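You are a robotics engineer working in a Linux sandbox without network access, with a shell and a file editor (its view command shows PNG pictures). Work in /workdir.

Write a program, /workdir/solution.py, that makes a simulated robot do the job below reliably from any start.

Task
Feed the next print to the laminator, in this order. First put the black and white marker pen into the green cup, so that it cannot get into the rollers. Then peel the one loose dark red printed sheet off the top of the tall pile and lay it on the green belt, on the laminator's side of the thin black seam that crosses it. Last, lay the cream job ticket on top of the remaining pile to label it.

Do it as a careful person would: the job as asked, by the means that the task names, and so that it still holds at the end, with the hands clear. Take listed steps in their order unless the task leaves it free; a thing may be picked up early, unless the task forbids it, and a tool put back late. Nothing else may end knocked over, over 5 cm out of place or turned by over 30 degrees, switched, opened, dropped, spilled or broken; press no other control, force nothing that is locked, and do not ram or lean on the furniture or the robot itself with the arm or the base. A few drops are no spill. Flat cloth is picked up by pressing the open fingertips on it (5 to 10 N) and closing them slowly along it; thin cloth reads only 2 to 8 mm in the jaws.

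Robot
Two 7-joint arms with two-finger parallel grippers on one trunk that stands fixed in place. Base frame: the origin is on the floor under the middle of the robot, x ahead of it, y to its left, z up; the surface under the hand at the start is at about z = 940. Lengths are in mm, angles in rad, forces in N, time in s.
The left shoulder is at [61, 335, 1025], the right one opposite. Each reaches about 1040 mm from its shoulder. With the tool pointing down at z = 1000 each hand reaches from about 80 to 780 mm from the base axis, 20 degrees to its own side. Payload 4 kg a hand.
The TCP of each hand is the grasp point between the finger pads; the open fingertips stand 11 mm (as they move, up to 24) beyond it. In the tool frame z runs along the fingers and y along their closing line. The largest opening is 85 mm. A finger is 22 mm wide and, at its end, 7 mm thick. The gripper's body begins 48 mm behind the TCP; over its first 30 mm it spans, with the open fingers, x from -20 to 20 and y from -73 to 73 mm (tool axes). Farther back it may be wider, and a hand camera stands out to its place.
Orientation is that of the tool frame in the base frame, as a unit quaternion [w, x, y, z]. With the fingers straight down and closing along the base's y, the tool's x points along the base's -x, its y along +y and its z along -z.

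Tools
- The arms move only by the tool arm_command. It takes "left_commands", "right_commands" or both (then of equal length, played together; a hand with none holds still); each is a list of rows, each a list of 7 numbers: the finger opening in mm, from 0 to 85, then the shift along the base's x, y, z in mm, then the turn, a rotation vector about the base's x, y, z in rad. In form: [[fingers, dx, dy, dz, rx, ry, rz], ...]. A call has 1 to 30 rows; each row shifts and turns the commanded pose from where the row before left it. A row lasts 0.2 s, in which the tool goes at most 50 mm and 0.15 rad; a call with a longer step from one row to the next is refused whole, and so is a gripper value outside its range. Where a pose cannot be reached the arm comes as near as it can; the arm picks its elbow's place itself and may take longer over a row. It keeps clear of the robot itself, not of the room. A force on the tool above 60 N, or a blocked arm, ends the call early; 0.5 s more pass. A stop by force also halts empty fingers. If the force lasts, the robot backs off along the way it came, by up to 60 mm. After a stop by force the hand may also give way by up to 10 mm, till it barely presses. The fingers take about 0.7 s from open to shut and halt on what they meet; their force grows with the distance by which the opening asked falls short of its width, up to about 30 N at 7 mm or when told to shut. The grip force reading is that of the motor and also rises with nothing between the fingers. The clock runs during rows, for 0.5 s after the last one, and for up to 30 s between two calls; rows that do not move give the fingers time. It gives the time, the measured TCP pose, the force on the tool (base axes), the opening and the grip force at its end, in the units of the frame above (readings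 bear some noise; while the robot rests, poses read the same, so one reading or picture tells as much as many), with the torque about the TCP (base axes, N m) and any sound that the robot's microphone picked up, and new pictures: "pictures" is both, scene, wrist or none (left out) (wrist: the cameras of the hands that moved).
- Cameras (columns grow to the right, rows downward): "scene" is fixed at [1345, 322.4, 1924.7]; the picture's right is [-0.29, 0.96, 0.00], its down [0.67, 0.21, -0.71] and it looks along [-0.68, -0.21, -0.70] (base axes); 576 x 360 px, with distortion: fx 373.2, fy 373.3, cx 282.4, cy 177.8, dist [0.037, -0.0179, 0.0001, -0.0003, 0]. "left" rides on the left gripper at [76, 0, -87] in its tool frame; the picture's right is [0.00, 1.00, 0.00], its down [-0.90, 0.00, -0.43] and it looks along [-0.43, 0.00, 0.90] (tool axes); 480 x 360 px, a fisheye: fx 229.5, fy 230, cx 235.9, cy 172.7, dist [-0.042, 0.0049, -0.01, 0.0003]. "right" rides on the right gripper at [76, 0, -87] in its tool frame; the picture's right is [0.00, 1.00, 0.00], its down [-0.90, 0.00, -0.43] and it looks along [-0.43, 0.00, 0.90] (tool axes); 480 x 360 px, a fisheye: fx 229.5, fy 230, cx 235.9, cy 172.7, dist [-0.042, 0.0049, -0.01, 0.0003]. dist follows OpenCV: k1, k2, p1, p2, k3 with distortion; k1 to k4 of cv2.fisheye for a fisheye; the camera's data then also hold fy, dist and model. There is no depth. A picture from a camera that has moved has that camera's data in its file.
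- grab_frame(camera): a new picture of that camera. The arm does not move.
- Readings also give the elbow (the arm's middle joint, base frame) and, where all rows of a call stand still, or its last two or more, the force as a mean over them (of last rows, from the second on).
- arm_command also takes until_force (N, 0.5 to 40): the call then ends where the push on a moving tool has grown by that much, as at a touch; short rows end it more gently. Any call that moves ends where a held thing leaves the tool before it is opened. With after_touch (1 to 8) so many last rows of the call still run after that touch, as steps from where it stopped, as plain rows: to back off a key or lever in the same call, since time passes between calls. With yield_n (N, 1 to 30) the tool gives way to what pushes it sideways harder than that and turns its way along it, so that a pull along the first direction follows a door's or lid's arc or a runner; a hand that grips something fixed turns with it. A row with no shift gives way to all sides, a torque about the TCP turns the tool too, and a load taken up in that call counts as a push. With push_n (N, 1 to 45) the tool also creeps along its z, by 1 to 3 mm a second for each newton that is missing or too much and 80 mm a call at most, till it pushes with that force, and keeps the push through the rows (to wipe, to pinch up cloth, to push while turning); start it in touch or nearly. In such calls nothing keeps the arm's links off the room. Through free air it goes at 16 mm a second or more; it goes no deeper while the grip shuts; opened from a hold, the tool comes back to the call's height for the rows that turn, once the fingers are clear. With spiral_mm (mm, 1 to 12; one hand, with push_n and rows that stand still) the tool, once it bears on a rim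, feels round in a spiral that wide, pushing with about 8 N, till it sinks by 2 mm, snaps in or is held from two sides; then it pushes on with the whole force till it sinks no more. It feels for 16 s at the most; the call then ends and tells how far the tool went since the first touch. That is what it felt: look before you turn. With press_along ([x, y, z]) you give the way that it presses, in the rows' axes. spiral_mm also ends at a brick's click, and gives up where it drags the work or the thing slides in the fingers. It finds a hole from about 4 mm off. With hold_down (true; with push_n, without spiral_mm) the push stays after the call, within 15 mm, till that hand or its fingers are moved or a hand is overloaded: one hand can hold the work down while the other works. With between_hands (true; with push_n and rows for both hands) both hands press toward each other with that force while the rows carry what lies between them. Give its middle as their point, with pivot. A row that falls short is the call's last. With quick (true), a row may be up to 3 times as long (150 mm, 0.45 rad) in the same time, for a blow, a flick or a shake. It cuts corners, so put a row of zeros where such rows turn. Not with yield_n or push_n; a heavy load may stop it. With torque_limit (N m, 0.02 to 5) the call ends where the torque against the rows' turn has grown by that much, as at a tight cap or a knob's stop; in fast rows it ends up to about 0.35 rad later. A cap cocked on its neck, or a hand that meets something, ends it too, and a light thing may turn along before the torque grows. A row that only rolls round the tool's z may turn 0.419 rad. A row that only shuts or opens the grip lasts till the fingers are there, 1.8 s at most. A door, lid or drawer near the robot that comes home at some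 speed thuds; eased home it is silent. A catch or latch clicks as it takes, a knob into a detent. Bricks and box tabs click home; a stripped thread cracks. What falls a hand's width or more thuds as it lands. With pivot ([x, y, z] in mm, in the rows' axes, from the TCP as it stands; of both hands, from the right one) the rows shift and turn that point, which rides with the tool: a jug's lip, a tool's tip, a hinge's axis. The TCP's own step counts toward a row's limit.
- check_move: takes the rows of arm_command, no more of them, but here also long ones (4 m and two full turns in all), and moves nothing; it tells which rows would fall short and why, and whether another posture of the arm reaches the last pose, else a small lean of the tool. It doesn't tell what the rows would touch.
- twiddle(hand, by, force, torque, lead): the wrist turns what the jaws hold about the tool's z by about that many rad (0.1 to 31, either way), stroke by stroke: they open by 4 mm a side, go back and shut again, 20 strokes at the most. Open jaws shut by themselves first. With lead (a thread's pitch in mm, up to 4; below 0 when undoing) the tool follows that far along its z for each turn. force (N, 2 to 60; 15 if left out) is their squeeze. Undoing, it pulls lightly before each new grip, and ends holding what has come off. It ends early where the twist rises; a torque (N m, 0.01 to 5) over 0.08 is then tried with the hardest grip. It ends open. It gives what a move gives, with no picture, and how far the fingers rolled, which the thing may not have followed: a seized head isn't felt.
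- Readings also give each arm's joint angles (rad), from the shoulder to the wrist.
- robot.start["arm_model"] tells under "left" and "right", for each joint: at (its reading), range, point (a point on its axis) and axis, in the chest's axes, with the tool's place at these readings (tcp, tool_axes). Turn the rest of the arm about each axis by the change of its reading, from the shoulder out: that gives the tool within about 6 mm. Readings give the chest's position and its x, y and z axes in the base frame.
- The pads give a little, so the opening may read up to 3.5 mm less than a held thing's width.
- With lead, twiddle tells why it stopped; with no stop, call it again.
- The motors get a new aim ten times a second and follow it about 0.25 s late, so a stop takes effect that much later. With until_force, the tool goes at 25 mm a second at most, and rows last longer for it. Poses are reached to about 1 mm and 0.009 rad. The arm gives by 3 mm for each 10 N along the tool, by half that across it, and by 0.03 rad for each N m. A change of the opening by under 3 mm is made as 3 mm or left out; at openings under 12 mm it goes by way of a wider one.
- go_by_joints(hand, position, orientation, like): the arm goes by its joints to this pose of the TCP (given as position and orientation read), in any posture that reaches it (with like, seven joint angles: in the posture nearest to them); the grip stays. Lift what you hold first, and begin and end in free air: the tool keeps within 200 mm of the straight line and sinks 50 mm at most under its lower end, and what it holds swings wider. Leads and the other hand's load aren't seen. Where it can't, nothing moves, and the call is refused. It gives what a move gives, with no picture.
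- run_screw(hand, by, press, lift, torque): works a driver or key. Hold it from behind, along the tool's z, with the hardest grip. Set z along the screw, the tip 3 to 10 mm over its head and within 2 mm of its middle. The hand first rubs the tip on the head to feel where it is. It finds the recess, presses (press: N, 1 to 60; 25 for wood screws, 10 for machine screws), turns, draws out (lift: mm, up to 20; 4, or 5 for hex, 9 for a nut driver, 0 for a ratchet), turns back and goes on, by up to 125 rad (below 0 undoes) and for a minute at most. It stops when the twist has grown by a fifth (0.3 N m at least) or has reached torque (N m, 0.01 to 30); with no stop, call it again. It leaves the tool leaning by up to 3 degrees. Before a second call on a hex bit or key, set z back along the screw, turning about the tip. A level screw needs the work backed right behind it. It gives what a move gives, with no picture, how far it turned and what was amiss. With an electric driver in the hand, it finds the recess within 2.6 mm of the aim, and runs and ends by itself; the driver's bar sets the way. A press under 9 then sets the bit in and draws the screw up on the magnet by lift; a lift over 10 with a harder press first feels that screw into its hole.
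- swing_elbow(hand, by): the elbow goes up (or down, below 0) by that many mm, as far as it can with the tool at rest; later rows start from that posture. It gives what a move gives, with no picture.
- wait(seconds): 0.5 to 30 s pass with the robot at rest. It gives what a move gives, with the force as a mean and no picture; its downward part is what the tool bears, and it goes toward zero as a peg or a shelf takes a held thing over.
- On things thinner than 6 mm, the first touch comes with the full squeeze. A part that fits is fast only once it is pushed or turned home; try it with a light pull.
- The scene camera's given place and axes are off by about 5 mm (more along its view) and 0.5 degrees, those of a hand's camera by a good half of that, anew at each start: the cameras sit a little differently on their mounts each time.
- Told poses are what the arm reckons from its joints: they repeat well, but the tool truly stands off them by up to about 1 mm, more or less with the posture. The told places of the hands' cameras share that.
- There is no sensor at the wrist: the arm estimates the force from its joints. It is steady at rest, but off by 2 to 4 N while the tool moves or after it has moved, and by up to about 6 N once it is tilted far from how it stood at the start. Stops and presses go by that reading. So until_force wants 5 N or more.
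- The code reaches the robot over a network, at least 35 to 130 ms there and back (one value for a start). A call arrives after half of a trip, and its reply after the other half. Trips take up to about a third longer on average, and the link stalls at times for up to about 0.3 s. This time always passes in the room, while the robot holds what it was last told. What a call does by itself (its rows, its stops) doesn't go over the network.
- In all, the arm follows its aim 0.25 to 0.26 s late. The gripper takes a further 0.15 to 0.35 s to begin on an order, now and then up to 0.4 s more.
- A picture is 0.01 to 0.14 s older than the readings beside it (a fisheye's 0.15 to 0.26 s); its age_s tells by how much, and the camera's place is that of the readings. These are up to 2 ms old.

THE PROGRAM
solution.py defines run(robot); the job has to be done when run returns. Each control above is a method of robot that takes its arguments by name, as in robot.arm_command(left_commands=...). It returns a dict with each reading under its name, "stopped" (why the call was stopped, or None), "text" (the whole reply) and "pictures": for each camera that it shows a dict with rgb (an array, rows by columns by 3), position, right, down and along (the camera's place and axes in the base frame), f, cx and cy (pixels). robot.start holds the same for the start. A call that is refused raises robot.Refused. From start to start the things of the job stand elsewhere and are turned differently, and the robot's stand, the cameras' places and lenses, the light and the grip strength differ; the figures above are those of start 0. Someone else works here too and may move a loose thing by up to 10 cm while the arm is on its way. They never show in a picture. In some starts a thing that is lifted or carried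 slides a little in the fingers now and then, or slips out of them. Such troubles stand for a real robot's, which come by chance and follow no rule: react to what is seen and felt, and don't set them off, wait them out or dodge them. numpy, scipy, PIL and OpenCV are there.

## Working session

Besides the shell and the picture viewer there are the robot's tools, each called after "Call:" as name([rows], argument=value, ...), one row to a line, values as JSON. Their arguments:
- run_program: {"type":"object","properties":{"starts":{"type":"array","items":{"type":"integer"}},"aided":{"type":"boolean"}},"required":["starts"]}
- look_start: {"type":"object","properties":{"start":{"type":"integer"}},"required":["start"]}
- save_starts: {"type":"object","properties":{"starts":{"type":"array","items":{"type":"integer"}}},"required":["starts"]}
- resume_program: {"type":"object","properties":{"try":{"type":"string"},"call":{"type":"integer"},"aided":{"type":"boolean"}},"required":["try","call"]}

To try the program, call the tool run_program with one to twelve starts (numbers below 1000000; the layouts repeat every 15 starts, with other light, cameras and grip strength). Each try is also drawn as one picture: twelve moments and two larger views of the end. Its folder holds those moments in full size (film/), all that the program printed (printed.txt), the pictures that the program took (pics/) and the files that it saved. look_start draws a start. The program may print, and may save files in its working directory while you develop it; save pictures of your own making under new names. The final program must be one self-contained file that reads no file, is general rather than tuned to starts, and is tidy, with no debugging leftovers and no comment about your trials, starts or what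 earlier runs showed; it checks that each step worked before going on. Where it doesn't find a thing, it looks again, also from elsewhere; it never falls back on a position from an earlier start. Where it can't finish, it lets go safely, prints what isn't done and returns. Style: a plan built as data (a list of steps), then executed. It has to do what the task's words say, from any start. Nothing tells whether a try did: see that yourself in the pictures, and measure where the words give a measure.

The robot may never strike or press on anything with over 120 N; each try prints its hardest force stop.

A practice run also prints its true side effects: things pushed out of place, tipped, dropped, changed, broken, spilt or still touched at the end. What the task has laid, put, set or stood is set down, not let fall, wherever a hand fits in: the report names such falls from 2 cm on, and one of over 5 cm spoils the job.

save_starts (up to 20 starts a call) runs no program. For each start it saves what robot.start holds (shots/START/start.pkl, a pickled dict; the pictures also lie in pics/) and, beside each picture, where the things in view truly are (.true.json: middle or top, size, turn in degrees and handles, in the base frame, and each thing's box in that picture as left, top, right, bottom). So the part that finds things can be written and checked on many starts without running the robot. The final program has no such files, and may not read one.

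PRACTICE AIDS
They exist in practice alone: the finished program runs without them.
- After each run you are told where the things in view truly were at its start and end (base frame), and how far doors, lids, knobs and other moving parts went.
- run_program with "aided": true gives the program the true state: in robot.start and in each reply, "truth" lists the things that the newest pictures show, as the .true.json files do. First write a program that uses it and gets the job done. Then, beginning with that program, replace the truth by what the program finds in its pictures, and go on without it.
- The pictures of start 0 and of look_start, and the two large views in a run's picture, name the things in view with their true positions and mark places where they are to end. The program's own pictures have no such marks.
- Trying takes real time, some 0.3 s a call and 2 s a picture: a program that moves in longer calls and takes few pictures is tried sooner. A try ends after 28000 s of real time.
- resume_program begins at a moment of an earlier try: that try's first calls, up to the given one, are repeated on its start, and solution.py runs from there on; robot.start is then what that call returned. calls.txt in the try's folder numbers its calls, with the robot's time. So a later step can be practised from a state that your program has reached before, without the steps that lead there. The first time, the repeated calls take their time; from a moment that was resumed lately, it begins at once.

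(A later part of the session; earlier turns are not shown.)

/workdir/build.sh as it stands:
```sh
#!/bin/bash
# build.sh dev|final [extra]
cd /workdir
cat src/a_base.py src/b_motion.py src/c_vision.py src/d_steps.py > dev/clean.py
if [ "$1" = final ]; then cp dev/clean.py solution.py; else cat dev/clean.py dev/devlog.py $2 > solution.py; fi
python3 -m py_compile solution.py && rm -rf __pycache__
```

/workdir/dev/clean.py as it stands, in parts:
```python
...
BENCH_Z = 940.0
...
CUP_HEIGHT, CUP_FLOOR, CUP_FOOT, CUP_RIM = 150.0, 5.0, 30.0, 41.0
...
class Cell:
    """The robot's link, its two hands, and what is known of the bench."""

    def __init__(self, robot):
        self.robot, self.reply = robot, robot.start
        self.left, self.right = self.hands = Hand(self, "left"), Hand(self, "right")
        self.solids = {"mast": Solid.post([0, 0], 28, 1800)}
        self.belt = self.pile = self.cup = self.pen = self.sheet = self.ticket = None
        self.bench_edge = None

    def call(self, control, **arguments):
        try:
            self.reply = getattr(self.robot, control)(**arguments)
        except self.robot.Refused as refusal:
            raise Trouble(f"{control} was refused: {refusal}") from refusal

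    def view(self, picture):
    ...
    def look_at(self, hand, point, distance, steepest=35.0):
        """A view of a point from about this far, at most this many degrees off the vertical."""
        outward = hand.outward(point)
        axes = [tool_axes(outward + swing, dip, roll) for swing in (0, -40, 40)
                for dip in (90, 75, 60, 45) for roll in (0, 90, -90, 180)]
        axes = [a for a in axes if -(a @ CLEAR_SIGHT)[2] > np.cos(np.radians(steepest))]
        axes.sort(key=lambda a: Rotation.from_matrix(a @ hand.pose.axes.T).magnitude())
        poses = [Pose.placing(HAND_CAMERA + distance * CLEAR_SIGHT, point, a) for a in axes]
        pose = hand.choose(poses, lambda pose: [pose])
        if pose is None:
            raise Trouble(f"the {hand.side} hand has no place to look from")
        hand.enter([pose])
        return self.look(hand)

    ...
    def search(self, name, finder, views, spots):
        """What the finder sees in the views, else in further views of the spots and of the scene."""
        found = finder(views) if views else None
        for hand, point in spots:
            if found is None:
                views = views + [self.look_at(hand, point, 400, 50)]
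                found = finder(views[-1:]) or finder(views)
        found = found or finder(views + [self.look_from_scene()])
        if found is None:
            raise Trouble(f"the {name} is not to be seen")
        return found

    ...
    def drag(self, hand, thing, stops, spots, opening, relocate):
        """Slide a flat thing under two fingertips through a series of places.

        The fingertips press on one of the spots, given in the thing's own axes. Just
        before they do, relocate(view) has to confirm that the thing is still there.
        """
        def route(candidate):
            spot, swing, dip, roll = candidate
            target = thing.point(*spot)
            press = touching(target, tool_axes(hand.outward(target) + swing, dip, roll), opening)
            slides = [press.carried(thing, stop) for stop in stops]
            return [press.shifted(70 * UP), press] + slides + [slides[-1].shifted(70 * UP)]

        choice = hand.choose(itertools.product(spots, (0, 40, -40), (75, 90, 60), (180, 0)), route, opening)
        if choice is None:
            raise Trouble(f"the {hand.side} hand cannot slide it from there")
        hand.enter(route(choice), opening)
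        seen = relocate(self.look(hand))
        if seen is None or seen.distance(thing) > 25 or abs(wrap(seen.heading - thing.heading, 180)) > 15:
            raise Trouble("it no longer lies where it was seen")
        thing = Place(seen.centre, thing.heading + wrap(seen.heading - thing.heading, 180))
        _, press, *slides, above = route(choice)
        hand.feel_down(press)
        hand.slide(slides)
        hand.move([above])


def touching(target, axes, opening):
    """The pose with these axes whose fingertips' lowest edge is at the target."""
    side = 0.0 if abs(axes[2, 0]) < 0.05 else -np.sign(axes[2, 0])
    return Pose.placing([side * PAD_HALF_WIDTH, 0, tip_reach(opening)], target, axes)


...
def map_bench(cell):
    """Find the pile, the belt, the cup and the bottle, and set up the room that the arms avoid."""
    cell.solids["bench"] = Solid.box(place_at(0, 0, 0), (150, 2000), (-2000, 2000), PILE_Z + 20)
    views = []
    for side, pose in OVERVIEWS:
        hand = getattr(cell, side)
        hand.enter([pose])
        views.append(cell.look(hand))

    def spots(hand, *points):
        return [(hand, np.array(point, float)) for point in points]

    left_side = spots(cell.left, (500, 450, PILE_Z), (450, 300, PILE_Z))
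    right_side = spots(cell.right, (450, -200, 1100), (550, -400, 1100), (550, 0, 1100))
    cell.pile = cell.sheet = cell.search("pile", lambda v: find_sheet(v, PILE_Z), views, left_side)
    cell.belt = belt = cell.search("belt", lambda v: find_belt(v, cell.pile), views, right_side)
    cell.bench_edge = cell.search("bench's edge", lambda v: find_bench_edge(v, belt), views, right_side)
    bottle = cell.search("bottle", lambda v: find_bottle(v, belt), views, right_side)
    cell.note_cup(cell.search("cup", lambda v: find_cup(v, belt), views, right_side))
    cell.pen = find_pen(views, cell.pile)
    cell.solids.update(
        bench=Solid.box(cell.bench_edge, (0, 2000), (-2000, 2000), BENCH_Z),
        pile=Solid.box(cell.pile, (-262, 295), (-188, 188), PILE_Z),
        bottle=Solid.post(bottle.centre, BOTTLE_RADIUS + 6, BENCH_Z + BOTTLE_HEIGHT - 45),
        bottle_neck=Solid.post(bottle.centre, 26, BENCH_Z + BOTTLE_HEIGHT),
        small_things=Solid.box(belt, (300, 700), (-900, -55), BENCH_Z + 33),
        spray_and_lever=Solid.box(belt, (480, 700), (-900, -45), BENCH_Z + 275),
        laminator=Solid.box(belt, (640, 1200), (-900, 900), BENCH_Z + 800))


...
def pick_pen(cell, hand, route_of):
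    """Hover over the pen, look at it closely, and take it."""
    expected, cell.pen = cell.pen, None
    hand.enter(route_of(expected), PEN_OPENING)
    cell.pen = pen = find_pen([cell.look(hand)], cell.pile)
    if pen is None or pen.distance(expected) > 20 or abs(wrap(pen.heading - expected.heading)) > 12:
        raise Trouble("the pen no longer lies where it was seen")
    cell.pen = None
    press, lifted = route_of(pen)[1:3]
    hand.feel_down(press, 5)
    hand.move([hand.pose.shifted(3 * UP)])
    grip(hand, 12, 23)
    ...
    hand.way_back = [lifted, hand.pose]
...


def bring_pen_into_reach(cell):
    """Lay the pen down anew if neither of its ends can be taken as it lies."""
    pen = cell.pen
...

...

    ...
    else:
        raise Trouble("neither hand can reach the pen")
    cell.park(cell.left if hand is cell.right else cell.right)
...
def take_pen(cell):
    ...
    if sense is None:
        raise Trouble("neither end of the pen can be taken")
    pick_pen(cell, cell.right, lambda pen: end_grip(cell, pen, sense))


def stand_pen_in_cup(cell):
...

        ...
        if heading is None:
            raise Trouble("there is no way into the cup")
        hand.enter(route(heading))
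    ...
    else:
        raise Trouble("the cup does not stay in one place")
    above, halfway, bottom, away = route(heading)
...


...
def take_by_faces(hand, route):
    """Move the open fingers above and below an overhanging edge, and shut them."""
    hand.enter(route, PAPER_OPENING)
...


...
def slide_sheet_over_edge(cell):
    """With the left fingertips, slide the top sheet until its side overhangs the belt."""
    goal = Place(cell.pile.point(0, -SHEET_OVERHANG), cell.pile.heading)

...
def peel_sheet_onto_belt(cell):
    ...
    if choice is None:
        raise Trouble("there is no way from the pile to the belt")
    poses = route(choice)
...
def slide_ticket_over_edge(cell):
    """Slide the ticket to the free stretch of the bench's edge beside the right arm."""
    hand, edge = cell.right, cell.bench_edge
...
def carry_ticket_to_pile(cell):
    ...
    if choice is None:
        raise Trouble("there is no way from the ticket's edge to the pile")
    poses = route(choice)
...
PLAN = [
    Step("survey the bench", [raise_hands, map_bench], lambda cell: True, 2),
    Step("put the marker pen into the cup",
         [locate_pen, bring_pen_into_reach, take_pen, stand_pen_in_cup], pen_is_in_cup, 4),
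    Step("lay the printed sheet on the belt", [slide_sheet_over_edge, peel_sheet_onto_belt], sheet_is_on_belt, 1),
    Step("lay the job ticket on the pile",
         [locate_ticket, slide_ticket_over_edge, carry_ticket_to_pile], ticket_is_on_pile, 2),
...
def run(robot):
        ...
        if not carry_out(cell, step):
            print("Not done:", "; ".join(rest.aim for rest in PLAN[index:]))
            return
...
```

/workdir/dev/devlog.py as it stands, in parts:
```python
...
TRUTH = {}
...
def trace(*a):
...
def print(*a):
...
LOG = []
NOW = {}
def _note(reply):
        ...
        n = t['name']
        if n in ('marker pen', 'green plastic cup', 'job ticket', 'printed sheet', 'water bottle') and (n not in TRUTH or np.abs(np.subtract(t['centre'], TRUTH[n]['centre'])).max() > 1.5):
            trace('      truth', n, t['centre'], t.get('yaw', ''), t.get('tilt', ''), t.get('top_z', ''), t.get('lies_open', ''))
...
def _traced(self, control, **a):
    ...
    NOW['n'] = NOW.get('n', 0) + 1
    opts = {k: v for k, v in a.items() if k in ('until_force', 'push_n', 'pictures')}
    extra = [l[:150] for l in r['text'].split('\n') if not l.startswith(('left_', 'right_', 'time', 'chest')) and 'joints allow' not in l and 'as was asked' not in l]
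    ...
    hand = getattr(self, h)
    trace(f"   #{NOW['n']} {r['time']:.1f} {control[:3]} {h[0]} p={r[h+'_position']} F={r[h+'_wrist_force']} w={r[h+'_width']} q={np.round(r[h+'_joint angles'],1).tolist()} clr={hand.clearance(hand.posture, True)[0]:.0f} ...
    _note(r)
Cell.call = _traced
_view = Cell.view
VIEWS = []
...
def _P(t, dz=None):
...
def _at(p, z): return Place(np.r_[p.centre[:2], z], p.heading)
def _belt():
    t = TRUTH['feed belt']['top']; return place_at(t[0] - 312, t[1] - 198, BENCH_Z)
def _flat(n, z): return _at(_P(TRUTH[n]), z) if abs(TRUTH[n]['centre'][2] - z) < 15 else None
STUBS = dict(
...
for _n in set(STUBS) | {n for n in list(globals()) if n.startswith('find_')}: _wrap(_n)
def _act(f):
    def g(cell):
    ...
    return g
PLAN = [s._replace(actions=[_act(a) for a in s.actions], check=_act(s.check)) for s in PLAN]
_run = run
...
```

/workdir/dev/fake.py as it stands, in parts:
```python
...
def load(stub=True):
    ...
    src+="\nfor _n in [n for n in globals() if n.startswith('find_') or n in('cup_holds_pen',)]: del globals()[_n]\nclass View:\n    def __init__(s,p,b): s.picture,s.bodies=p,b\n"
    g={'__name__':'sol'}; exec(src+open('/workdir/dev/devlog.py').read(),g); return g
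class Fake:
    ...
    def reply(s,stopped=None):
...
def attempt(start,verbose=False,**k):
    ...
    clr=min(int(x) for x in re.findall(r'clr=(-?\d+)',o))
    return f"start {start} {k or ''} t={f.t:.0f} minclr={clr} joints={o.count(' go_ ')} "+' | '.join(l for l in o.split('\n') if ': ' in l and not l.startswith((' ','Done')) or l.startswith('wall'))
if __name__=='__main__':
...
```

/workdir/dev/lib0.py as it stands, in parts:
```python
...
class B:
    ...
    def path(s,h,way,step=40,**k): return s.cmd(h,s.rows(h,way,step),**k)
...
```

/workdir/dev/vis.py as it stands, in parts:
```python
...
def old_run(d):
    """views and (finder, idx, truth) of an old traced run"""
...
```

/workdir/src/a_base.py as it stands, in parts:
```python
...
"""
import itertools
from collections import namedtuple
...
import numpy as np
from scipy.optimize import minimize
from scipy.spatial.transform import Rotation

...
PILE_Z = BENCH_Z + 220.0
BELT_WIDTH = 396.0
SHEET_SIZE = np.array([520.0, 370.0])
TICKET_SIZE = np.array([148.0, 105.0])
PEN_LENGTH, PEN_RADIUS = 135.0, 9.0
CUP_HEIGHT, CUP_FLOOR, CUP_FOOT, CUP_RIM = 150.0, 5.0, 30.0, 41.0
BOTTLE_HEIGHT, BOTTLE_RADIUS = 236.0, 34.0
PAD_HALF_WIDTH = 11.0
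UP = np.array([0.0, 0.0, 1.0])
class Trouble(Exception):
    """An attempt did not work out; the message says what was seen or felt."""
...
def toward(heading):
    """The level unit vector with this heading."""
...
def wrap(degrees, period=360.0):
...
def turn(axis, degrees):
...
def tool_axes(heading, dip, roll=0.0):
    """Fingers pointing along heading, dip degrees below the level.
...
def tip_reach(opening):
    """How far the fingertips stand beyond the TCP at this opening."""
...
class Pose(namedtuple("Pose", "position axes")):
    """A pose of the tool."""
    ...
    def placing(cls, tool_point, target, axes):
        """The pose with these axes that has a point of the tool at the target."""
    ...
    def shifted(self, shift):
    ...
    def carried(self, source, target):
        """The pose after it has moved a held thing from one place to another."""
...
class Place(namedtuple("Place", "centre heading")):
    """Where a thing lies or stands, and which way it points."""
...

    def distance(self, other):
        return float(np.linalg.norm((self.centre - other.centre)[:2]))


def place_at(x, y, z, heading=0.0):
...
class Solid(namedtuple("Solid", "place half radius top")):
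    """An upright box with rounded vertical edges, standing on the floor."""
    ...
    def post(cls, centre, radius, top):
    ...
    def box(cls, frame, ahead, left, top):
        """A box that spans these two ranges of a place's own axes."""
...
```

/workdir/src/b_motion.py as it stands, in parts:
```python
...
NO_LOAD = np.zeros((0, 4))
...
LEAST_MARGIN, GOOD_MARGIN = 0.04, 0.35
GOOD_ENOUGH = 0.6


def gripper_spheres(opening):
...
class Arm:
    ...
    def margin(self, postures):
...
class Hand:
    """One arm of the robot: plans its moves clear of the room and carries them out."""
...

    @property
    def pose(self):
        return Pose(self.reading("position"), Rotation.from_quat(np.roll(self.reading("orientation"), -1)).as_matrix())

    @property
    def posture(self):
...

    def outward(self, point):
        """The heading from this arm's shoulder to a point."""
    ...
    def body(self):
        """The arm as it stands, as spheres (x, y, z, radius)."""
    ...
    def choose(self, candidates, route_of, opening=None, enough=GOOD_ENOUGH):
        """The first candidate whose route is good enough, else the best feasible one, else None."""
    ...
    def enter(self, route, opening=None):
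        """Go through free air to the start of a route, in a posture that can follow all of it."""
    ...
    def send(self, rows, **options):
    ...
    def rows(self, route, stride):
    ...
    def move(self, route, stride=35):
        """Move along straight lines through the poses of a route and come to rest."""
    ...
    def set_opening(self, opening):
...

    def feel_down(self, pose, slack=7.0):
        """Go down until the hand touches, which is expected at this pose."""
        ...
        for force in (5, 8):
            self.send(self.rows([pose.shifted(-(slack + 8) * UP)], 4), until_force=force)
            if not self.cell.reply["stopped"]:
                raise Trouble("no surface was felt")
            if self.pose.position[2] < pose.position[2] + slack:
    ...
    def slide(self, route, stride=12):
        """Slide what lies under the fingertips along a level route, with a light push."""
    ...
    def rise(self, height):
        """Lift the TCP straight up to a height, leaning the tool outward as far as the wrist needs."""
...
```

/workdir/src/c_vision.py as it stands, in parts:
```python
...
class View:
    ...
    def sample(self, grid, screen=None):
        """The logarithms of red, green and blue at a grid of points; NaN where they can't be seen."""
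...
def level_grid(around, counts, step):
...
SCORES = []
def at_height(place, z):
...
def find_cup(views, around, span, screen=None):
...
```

View /workdir/dev/a.png

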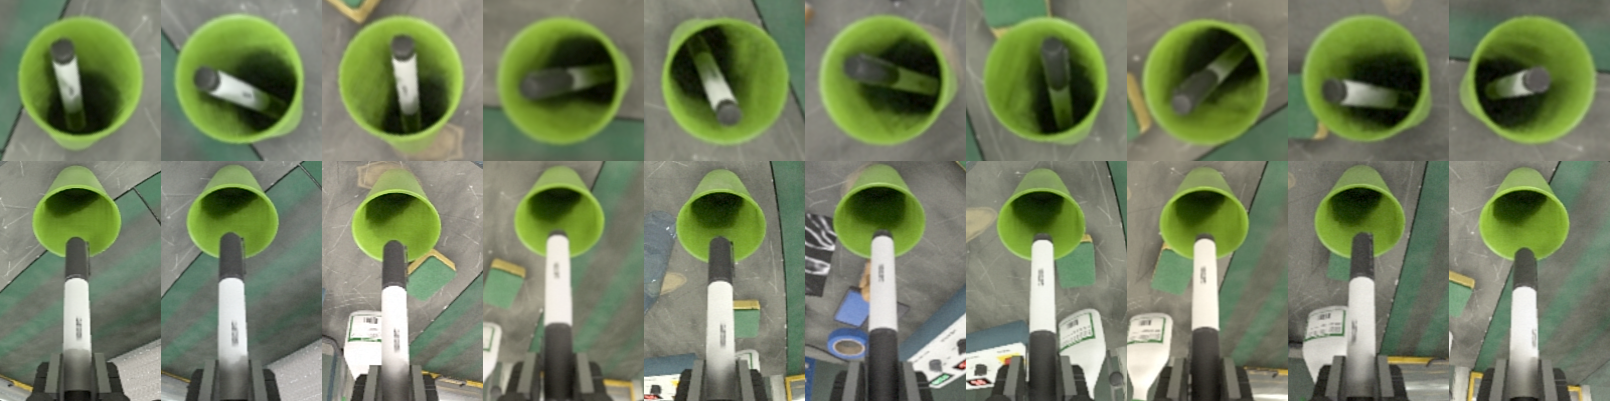

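```bash
cd /workdir && cat >> src/c_vision.py <<'EOF'


def cup_holds_pen(view, cup):
    """Whether a patch of grey or white, as large as the pen's end, shows inside the cup's rim."""
    grid = level_grid(at_height(cup, BENCH_Z + CUP_HEIGHT), (40, 40), 1.0)
    _, green, blue = view.sample(grid)
    inside = np.linalg.norm((grid - cup.centre)[..., :2], axis=-1) < CUP_RIM - 5
    SCORES.append(np.sum(inside & (green - blue < 0.3) & (blue > np.log(38))))
    return bool(np.sum(inside & (green - blue < 0.3) & (blue > np.log(38))) > 60)
EOF
python3 - <<'EOF'
import sys; sys.path.insert(0,'/workdir/dev')
from vis import *
for d in sorted(glob.glob('/workdir/runs/010_*')+glob.glob('/workdir/runs/006_*')):
    V,Q=old_run(d); o=[]
    for a,b in zip(Q,Q[1:]):
        if b[0]=='cup_holds_pen':
            v=V[b[1][0]]; c=find_cup([v],a[2],(50,50)); cup_holds_pen(v,c); o.append(('with',int(SCORES[-1])))
    t=[q for q in Q if q[0]=='find_cup'][0][2]
    v=V[3]; c=find_cup([v],t,(50,50))
    if c: cup_holds_pen(v,c); o.append(('empty',int(SCORES[-1])))
    print(d[-11:],o)
EOF
```

```text
/006_start0 [('with', 533), ('empty', 0)]
006_start12 [('with', 629), ('empty', 0)]
/006_start2 [('empty', 0)]
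/006_start9 [('empty', 0)]
010_start16 [('with', 668), ('empty', 0)]
010_start17 [('with', 284), ('empty', 0)]
010_start18 [('empty', 0)]
010_start19 [('with', 470), ('empty', 0)]
010_start20 [('with', 281), ('empty', 0)]
010_start21 [('with', 221), ('empty', 0)]
010_start22 [('empty', 0)]
010_start23 [('with', 270), ('empty', 0)]
010_start24 [('with', 473), ('empty', 0)]
010_start25 [('with', 390), ('empty', 0)]
```

```bash
cd /workdir && cp src/d_steps.py dev/d_steps_old.py && cat > src/c_vision.py <<'EOF'
# ---------------------------------------------------------------- vision
#
# A thing is found by sliding its outline over the pictures, redrawn onto the level
# plane in which it lies. An outline is a list of (x, y, outward x, outward y); it
# fits where a colour feature is higher just inside it than just outside.

IMAGE_CIRCLE = 0.96
RED_FIELD = ((-220.0, 242.0), (-180.0, 168.0))
BARREL_LENGTH, BARREL_OFFSET = 80.0, 20.0
BOTTLE_CAP_RADIUS = 16.0


class Area(namedtuple("Area", "middle span")):
    """A level rectangle in which to search: its middle, and how far it goes ahead and sideways."""

    def at_height(self, z):
        return Area(self.middle.at_height(z), self.span)


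class View:
    """A picture from a hand's fisheye camera, with the robot itself blanked out."""

    def __init__(self, picture, robot_spheres):
        self.position = np.array(picture["position"], float)
        self.axes = np.array([picture[name] for name in ("right", "down", "along")], float)
        self.focal = np.array([picture["f"], picture["fy"]])
        self.centre = np.array([picture["cx"], picture["cy"]])
        self.bend = np.r_[np.array(picture["dist"])[::-1], 1]
        rgb = np.asarray(picture["rgb"], np.float32)
        clear = np.zeros(rgb.shape[:2], np.uint8)
        cv2.circle(clear, self.centre.astype(int).tolist(), int(IMAGE_CIRCLE * rgb.shape[1] / 2), 1, -1)
        for centre, radius in zip(robot_spheres[:, :3], robot_spheres[:, 3]):
            distance = np.linalg.norm(centre - self.position)
            if distance > radius:
                size = self.focal[0] * np.arcsin(radius / distance)
                cv2.circle(clear, self.project(centre).astype(int).tolist(), int(size), 0, -1)
        self.colours = np.log(cv2.GaussianBlur(rgb, (0, 0), 0.6) + 15)
        self.colours[clear == 0] = np.nan

    def project(self, points):
        local = (points - self.position) @ self.axes.T
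        aside = np.hypot(local[..., 0], local[..., 1]) + 1e-9
        angle = np.arctan2(aside, local[..., 2])
        bent = angle * np.polyval(self.bend, np.minimum(angle, 1.2) ** 2)
        return self.centre + self.focal * local[..., :2] * (bent / aside)[..., None]

    def sample(self, grid, screen=None):
        """The logarithms of red, green and blue on a level grid; NaN where it is hidden, as by the screen."""
        colours = cv2.remap(self.colours, self.project(grid).astype(np.float32), None, cv2.INTER_LINEAR,
                            borderValue=(np.nan,) * 3)
        level = grid[0, 0, 2]
        if screen is not None and level < screen.top:
            slant = (self.position - grid) / (self.position[2] - level)
            for height in np.linspace(0, screen.top - level - 1, 4):
                colours[screen.distance(grid + height * slant) < 0] = np.nan
        return np.moveaxis(colours, -1, 0)


def whiteness(red, green, blue):
    return np.minimum(np.minimum(red, green), blue) / 0.35


def darkness(red, green, blue):
    return -(red + green + blue) / 0.9


def redness(red, green, _blue):
    return (red - green) / 0.25


def brownness(red, _green, blue):
    return (red - blue) / 0.25


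def limeness(red, green, blue):
    return (green - blue - 2 * np.maximum(red - green, 0)) / 0.6


def edge_outline(start, end, count):
    """Points along a straight edge that has the outside on its right."""
    along = np.subtract(end, start) / np.linalg.norm(np.subtract(end, start))
    return np.c_[np.linspace(start, end, 2 * count + 1)[1::2], np.tile([along[1], -along[0]], (count, 1))]


def box_outline(ahead, left, counts):
    corners = [(ahead[0], left[0]), (ahead[1], left[0]), (ahead[1], left[1]), (ahead[0], left[1])]
    return np.concatenate([edge_outline(corners[i], corners[(i + 1) % 4], counts[i % 2]) for i in range(4)])


def ring_outline(radius, count):
    outward = np.array([toward(heading)[:2] for heading in np.arange(count) * 360 / count])
    return np.c_[radius * outward, outward]


def level_grid(middle, counts, step):
    ahead, left = (np.arange(-count, count + 1) * step for count in counts)
    return middle.point(ahead[:, None, None], left[None, :, None])


def match(views, area, screen, feature, outline, turns, step, gap):
    """The best fit of an outline in an area, and its score: the nearer to 1, the surer."""
    probes = outline[:, :2] + np.array([-gap, gap])[:, None, None] * outline[:, 2:]
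    probes = np.rint([probes @ turn(UP, angle)[:2, :2].T / step for angle in turns]).astype(int)
    reach, size = np.abs(probes).max((0, 1, 2)), np.ceil(np.divide(area.span, step)).astype(int)
    grid = level_grid(area.middle, reach + size, step)
    maps = np.array([feature(*view.sample(grid, screen)) for view in views])
    windows = np.lib.stride_tricks.sliding_window_view(maps, 2 * size + 1, axis=(1, 2))
    scores = []
    for inside, outside in probes + reach:
        contrast = np.tanh(windows[:, inside[:, 0], inside[:, 1]] - windows[:, outside[:, 0], outside[:, 1]])
        seen = np.isfinite(contrast)
        scores.append(contrast.sum((0, 1), where=seen) / (seen.sum((0, 1)) + 0.4 * len(outline)))
    best, *index = np.unravel_index(np.argmax(scores), np.shape(scores))
    return Place(area.middle.point(*(index - size) * step), area.middle.heading + turns[best]), np.max(scores)


def locate(views, area, screen, feature, outline, swing, least, step=3.0):
    """A coarse search and a fine one; None unless the outline scores at least so much."""
    notch = np.degrees(1.5 * step / np.linalg.norm(outline[:, :2], axis=1).max())
    turns = np.linspace(-swing, swing, 2 * int(swing / notch) + 1)
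    place, score = match(views, area, screen, feature, outline, turns, step, 1.5 * step)
    if score < least:
        return None
    turns = np.linspace(-notch, notch, 11) if swing else [0]
    return match(views, Area(place, (2 * step, 2 * step)), screen, feature, outline, turns, step / 3, 0.7 * step)[0]


def find_sheet(views, area, screen):
    """The print, by the border between its red field and its white margin."""
    return locate(views, area, screen, redness, box_outline(*RED_FIELD, (12, 9)), 30, 0.28, 4.0)


def find_ticket(views, area, screen):
    return locate(views, area, screen, whiteness, box_outline(*np.outer(TICKET_SIZE, [-0.5, 0.5]), (6, 5)), 90, 0.44)


def find_pen(views, area, screen):
    """The pen, by its white barrel; the heading points to its cap."""
    outline = box_outline((-BARREL_LENGTH / 2, BARREL_LENGTH / 2), (-PEN_RADIUS, PEN_RADIUS), (6, 2))
    barrel = locate(views, area.at_height(BENCH_Z + PEN_RADIUS + 3), screen, whiteness, outline, 90, 0.55)
    if barrel is None:
        return None
    barrel = max((barrel, Place(barrel.centre, barrel.heading + 180)), key=lambda end: cap_evidence(views, end))
    return Place(barrel.point(BARREL_OFFSET), barrel.heading).at_height(BENCH_Z + PEN_RADIUS)


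def cap_evidence(views, barrel):
    """How much the strip beyond the front of the pen's barrel stands out from the ground beside it."""
    grid = level_grid(Place(barrel.point(BARREL_LENGTH / 2 + 30), barrel.heading), (10, 13), 1.5)
    evidence = []
    for view in views:
        across = np.ma.masked_invalid(view.sample(grid)).mean(1).filled(np.nan)
        ground = np.linspace(across[:, :2].mean(1), across[:, -2:].mean(1), across.shape[1], axis=1)
        red, green, blue = across - ground
        evidence.append(np.std(red + green + blue) / 3 + np.mean((red + blue - 2 * green)[8:-8]))
    seen = [value for value in evidence if np.isfinite(value)]
    return np.mean(seen) if seen else 0.16


def find_cup(views, area, screen):
    rim = locate(views, area.at_height(BENCH_Z + CUP_HEIGHT), screen, limeness, ring_outline(CUP_RIM, 32), 0, 0.33)
    return rim and rim.at_height(BENCH_Z)


def cup_holds_pen(view, cup):
    """Whether a patch of grey or white, like the pen's end, shows inside the cup's rim."""
    grid = level_grid(cup.at_height(BENCH_Z + CUP_HEIGHT), (40, 40), 1.0)
    _, green, blue = view.sample(grid)
    inside = np.linalg.norm((grid - cup.centre)[..., :2], axis=-1) < CUP_RIM - 5
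    return np.count_nonzero(inside & (green - blue < 0.3) & (blue > np.log(38))) > 60


def find_bottle(views, area, screen):
    """The water bottle, by its white cap."""
    outline = ring_outline(BOTTLE_CAP_RADIUS, 20)
    cap = locate(views, area.at_height(BENCH_Z + BOTTLE_HEIGHT - 5), screen, whiteness, outline, 0, 0.35)
    return cap and cap.at_height(BENCH_Z)


def find_seam(views, area, screen):
    """Where two thin black lines meet: the seam, and the gap along the belt's outer edge."""
    outline = np.r_[box_outline((-3, 3), (0, 300), (1, 14)), box_outline((-120, 330), (-3, 3), (14, 1))]
    corner, score = match(views, area, screen, darkness, outline, np.linspace(-5, 5, 21), 1.5, 3)
    return corner if score > 0.2 else None


def find_bench_edge(views, area, screen):
    """The near edge of the bench, where its brown ledge ends."""
    edge, score = match(views, area, screen, brownness, edge_outline((0, 300), (0, -450), 40), [0], 1.0, 3)
    return edge if score > 0.1 else None


EOF
python3 - <<'EOF'
p='/workdir/src/a_base.py'; s=open(p).read()
s=s.replace("from scipy.optimize import minimize\n","")
s=s.replace('''    def distance(self, other):
        return float(np.linalg.norm((self.centre - other.centre)[:2]))
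''','''    def at_height(self, z):
        return Place(np.r_[self.centre[:2], z], self.heading)

    def facing(self, heading):
        """The same place for a thing whose two ends are alike, pointing more or less this way."""
        return Place(self.centre, heading + wrap(self.heading - heading, 180))

    def distance(self, other):
        return float(np.linalg.norm((self.centre - other.centre)[:2]))

    def near(self, other, shift, twist, period=360.0):
        return self.distance(other) < shift and abs(wrap(self.heading - other.heading, period)) < twist
''')
open(p,'w').write(s.rstrip('\n')+'\n\n\n')
p='/workdir/src/b_motion.py'; s=open(p).read()
s=s.replace('''    def outward(self, point):''','''    @property
    def holding(self):
        return self.opening == 0 and self.width > PAPER_WIDTH[0]

    def outward(self, point):''')
s=s.replace("GOOD_ENOUGH = 0.6\n","GOOD_ENOUGH = 0.6\nPAPER_WIDTH, PEN_WIDTH = (0.6, 6.0), (12.0, 25.0)\n")
s=s.replace('''    def feel_down(self''','''    def grip(self, widths):
        """Shut the fingers, and make sure that something of the right thickness is between them."""
        self.set_opening(0)
        if not widths[0] <= self.width <= widths[1]:
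            raise Trouble(f"the fingers shut to {self.width:.1f} mm")

    def release(self, opening):
        self.load, self.way_back = NO_LOAD, None
        self.set_opening(opening)

    def feel_toward(self, pose, stride, force=5):
        """Move slowly to a pose, but no further than a touch; tells whether there was one."""
        held = self.holding
        self.send(self.rows([pose], stride), until_force=force)
        if held and not self.holding:
            raise Trouble("the thing has left the fingers")
        return bool(self.cell.reply["stopped"])

    def feel_down(self''')
s=s.replace('''            self.send(self.rows([pose.shifted(-(slack + 8) * UP)], 4), until_force=force)
            if not self.cell.reply["stopped"]:
''','''            if not self.feel_toward(pose.shifted(-(slack + 8) * UP), 4, force):
''')
open(p,'w').write(s.rstrip('\n')+'\n\n\n')
EOF
cat > src/d_steps.py <<'EOF'
# ---------------------------------------------------------------- the cell

TRAVEL_Z = 1270.0
HAND_CAMERA = np.array([76.0, 0.0, -87.0])
CLEAR_SIGHT = np.array([-0.21, 0.0, 0.98])
PARKED = {"left": Pose(np.array([300.0, 440.0, 1380.0]), tool_axes(0, 47, 180)),
          "right": Pose(np.array([230.0, -330.0, 1320.0]), tool_axes(10, 48, 180))}
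OVERVIEWS = [("right", PARKED["right"]),
             ("left", Pose(np.array([340.0, 130.0, 1300.0]), tool_axes(-20, 48, 180))),
             ("left", PARKED["left"]),
             ("right", Pose(np.array([350.0, -170.0, 1290.0]), tool_axes(10, 52, 180)))]


class Cell:
    """The robot's link, its two hands, and what is known of the bench."""

    def __init__(self, robot):
        self.robot, self.reply = robot, robot.start
        self.left, self.right = self.hands = Hand(self, "left"), Hand(self, "right")
        self.solids = {"mast": Solid.post([0, 0], 28, 1800)}
        self.pile = self.belt = self.bench_edge = None
        self.cup = self.pen = self.sheet = self.ticket = None
        self.surveyed = self.pen_in_cup = False

    def call(self, control, **arguments):
        try:
            self.reply = getattr(self.robot, control)(**arguments)
        except self.robot.Refused as refusal:
            raise Trouble(f"{control} was refused: {refusal}") from refusal

    def park(self, hand):
        if np.linalg.norm(hand.pose.position - PARKED[hand.side].position) > 20:
            hand.enter([PARKED[hand.side]])

    def look(self, hand):
        hand.send([np.zeros(6)], pictures="wrist")
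        return View(self.reply["pictures"][hand.side], np.concatenate([each.body() for each in self.hands]))

    def look_at(self, hand, point, distance, steepest):
        """A view of a point from this far, at most this many degrees off the vertical."""
        axes = [tool_axes(hand.outward(point) + swing, dip, roll)
                for swing, dip, roll in itertools.product((0, -40, 40), (90, 75, 60, 45, 30), (0, 90, -90, 180))]
        axes = [each for each in axes if -(each @ CLEAR_SIGHT)[2] > np.cos(np.radians(steepest))]
        axes.sort(key=lambda each: Rotation.from_matrix(each @ hand.pose.axes.T).magnitude())
        poses = [Pose.placing(HAND_CAMERA + distance * CLEAR_SIGHT, point, each) for each in axes]
        pose = hand.choose(poses, lambda pose: [pose])
        if pose is None:
            raise Trouble(f"the {hand.side} hand has no place to look from")
        hand.enter([pose])
        return self.look(hand)

    def spot(self, finder, views, area):
        """What a finder sees of an area in these views, or None."""
        return finder(views, area, self.solids.get("pile"))

    def seek(self, name, finder, hand, areas, views=()):
        """Find a thing in the views at hand, else in new ones of the areas' middles and corners."""
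        for area in areas if views else []:
            found = self.spot(finder, views, area)
            if found:
                return found
        for corner, area in itertools.product(((0, 0), (-1, -1), (1, 1), (1, -1), (-1, 1)), areas):
            point = area.middle.point(*np.multiply(corner, np.maximum(np.divide(area.span, 2), 70)))
            try:
                found = self.spot(finder, [self.look_at(hand, point, 420, 50)], area)
            except Trouble:
                continue
            if found:
                return found
        raise Trouble(f"the {name} is not to be seen")

    def belt_area(self):
        return Area(Place(self.belt.point(170, BELT_WIDTH / 2), self.belt.heading), (400, BELT_WIDTH / 2 + 20))

    def bench_area(self):
        return Area(Place(self.belt.point(60, -260), self.belt.heading), (310, 290))

    def pile_area(self):
        return Area(self.pile, SHEET_SIZE / 2 + 20)

    def note_cup(self, cup):
        self.cup = cup
        self.solids["cup"] = Solid.post(cup.centre, CUP_RIM + 2, BENCH_Z + CUP_HEIGHT)

    def drag(self, hand, thing, stops, spots, opening, finder=None):
        """Slide a flat thing under two fingertips through a series of places.

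        The fingertips press on one of the spots, given in the thing's own axes.
        With a finder, the thing is looked at once more from just above it.
        """
        def route(candidate):
            spot, swing, dip, roll = candidate
            target = thing.point(*spot)
            press = touching(target, tool_axes(hand.outward(target) + swing, dip, roll), opening)
            slides = [press.carried(thing, stop) for stop in stops]
            return [press.shifted(70 * UP), press] + slides + [slides[-1].shifted(70 * UP)]

        choice = hand.choose(itertools.product(spots, (0, 40, -40), (75, 90, 60), (180, 0)), route, opening)
        if choice is None:
            raise Trouble(f"the {hand.side} hand cannot slide it from there")
        hand.enter(route(choice), opening)
        if finder:
            seen = self.spot(finder, [self.look(hand)], Area(thing, (60, 60)))
            if seen is None or not seen.near(thing, 25, 15, 180):
                raise Trouble("it no longer lies where it was seen")
            thing = seen.facing(thing.heading)
        _, press, *slides, above = route(choice)
        hand.feel_down(press)
        hand.slide(slides)
        hand.move([above])


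def touching(target, axes, opening):
    """The pose with these axes whose fingertips' lowest edge is at the target."""
    side = 0.0 if abs(axes[2, 0]) < 0.05 else -np.sign(axes[2, 0])
    return Pose.placing([side * PAD_HALF_WIDTH, 0, tip_reach(opening)], target, axes)


def lies_within(thing, size, frame, ahead, left):
    """Whether all corners of a flat thing are within these ranges of a place's own axes."""
    corners = frame.local(thing.corners(size))[:, :2]
    return bool(np.all((corners > [ahead[0], left[0]]) & (corners < [ahead[1], left[1]])))


# ---------------------------------------------------------------- the survey

def raise_hands(cell):
    for hand in cell.hands:
        hand.rise(TRAVEL_Z)


def map_bench(cell):
    """Find the things on the bench, and set up the room that the arms keep clear of."""
    robot = place_at(0, 0, 0)
    cell.solids.update(bench=Solid.box(robot, (100, 2000), (-2000, 2000), PILE_Z + 20),
                       laminator=Solid.box(robot, (830, 2000), (-2000, 2000), BENCH_Z + 800))
    views = {"left": [], "right": []}
    for side, pose in OVERVIEWS:
        hand = getattr(cell, side)
        hand.enter([pose])
        views[side].append(cell.look(hand))
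    every = views["left"] + views["right"]

    def seek_right(name, finder, area, views=views["right"]):
        return cell.seek(name, finder, cell.right, [area], views)

    left_side = Area(place_at(600, 420, PILE_Z), (220, 220))
    cell.pile = cell.sheet = pile = cell.seek("pile", find_sheet, cell.left, [left_side], views["left"][-1:])
    cell.solids["pile"] = Solid.box(pile, (-262, 295), (-188, 188), PILE_Z)
    beside_pile = Place(pile.point(-170, -SHEET_SIZE[1] / 2 - BELT_WIDTH), pile.heading).at_height(BENCH_Z)
    cell.belt = belt = seek_right("belt's seam", find_seam, Area(beside_pile, (80, 70)))
    cell.bench_edge = seek_right("bench's edge", find_bench_edge, Area(Place(belt.point(-250), belt.heading), (50, 0)))
    beside_belt = Area(Place(belt.point(120, -150), belt.heading), (250, 230))
    bottle = seek_right("bottle", find_bottle, beside_belt, every)
    cell.note_cup(seek_right("cup", find_cup, beside_belt, every))
    cell.pen = cell.spot(find_pen, every, cell.belt_area())
    cell.solids.update(
        bench=Solid.box(cell.bench_edge, (0, 2000), (-2000, 2000), BENCH_Z),
        bottle=Solid.post(bottle.centre, BOTTLE_RADIUS + 2, BENCH_Z + BOTTLE_HEIGHT - 45),
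        bottle_neck=Solid.post(bottle.centre, BOTTLE_CAP_RADIUS + 6, BENCH_Z + BOTTLE_HEIGHT),
        small_things=Solid.box(belt, (300, 700), (-900, -55), BENCH_Z + 33),
        spray_and_lever=Solid.box(belt, (480, 700), (-900, -45), BENCH_Z + 275),
        laminator=Solid.box(belt, (640, 1200), (-900, 900), BENCH_Z + 800))
    cell.surveyed = True


# ---------------------------------------------------------------- the pen

PEN_BITE, PEN_LEAN = 20.0, 11.0


class PenGrip(namedtuple("PenGrip", "along swing dip roll opening")):
    """A grip that far from the pen's middle, with the tool's heading swung from the pen's by that much."""

    def route(self, pen):
        """Hover, touch and lift."""
        axes = tool_axes(pen.heading + self.swing, self.dip, self.roll)
        press = touching(pen.point(self.along, 0, -PEN_RADIUS), axes, self.opening)
        return [press.shifted(60 * UP), press, press.shifted(70 * UP)]

    def held(self, pen):
        """The pen's place once the shutting fingers have turned it parallel to their pads."""
        heading = pen.heading + wrap(self.swing, 180)
        return Place(pen.point(self.along) - self.along * toward(heading), heading)


# Slanting grips on the pen's very end, from which it can be stood upright.
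END_GRIPS = [PenGrip(PEN_BITE - PEN_LENGTH / 2, 0, 40, 180, 46), PenGrip(PEN_LENGTH / 2 - PEN_BITE, 180, 40, 180, 46)]
MIDDLE_GRIPS = [PenGrip(0, end + askew, dip, roll, 46 + 0.6 * abs(askew))
                for askew in (0, -22, 22, -45, 45) for dip, roll in ((90, 0), (70, 180), (70, 0), (50, 180), (35, 180))
                for end in (0, 180)]


def choose_end_grip(cell):
    return cell.right.choose(END_GRIPS, lambda grip: grip.route(cell.pen), END_GRIPS[0].opening)


def locate_pen(cell):
    if cell.pen is None:
        cell.park(cell.left)
        cell.pen = cell.seek("pen", find_pen, cell.right, [cell.belt_area(), cell.bench_area()])


def pick_pen(cell, hand, grip, route):
    """Hover over the pen at the start of a route, look at it closely, and lift it."""
    expected, cell.pen = cell.pen, None
    hand.enter(route, grip.opening)
    pen = cell.spot(find_pen, [cell.look(hand)], Area(expected, (130, 130)))
    if pen is None or not pen.near(expected, 20, 12):
        cell.pen = pen
        raise Trouble("the pen no longer lies where it was seen")
    _, press, lifted = grip.route(pen)
    hand.feel_down(press, 5)
    advance = tip_reach(2 * PEN_RADIUS) - tip_reach(grip.opening)
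    hand.move([hand.pose.shifted(1.5 * UP - advance * press.axes[:, 2])])
    hand.grip(PEN_WIDTH)
    line = np.array([grip.held(pen).point(share * PEN_LENGTH / 2) for share in np.linspace(-1, 1, 7)])
    hand.load = np.c_[(line - hand.pose.position) @ hand.pose.axes, np.full(len(line), PEN_RADIUS + 3)]
    hand.way_back = [lifted, hand.pose]
    hand.move([lifted], 20)
    return pen


def bring_pen_into_reach(cell):
    """Lay the pen down anew if neither of its ends can be taken as it lies."""
    if choose_end_grip(cell):
        return
    spot = cell.belt.point(90, 170, PEN_RADIUS)

    def route(candidate, pen):
        grip, skew = candidate
        hover, press, lifted = grip.route(pen)
        held = grip.held(pen)
        goal = Place(spot, cell.right.outward(spot) + skew).facing(held.heading)
        above = lifted.carried(held, goal)
        return [hover, press, lifted, above, press.carried(held, goal), above]

    for hand, other in ((cell.right, cell.left), (cell.left, cell.right)):
        cell.park(other)
        choice = hand.choose(itertools.product(MIDDLE_GRIPS, (0, -25)), lambda each: route(each, cell.pen), 70, 0.3)
        if choice:
            break
    else:
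        cell.pen = None
        raise Trouble("neither hand can reach the pen")
    grip = choice[0]
    *_, above, down, away = route(choice, pick_pen(cell, hand, grip, route(choice, cell.pen)))
    hand.move([above], 25)
    hand.feel_down(down.shifted((tip_reach(2 * PEN_RADIUS) - tip_reach(grip.opening)) * -down.axes[:, 2] + 1.5 * UP))
    hand.release(40)
    hand.move([away])
    cell.pen = cell.spot(find_pen, [cell.look(hand)], Area(Place(spot, 0), (80, 80)))
    cell.park(cell.left)
    locate_pen(cell)


def take_pen(cell):
    grip = choose_end_grip(cell)
    if grip is None:
        raise Trouble("neither end of the pen can be taken")
    pick_pen(cell, cell.right, grip, grip.route(cell.pen))


def cup_stands_still(cell):
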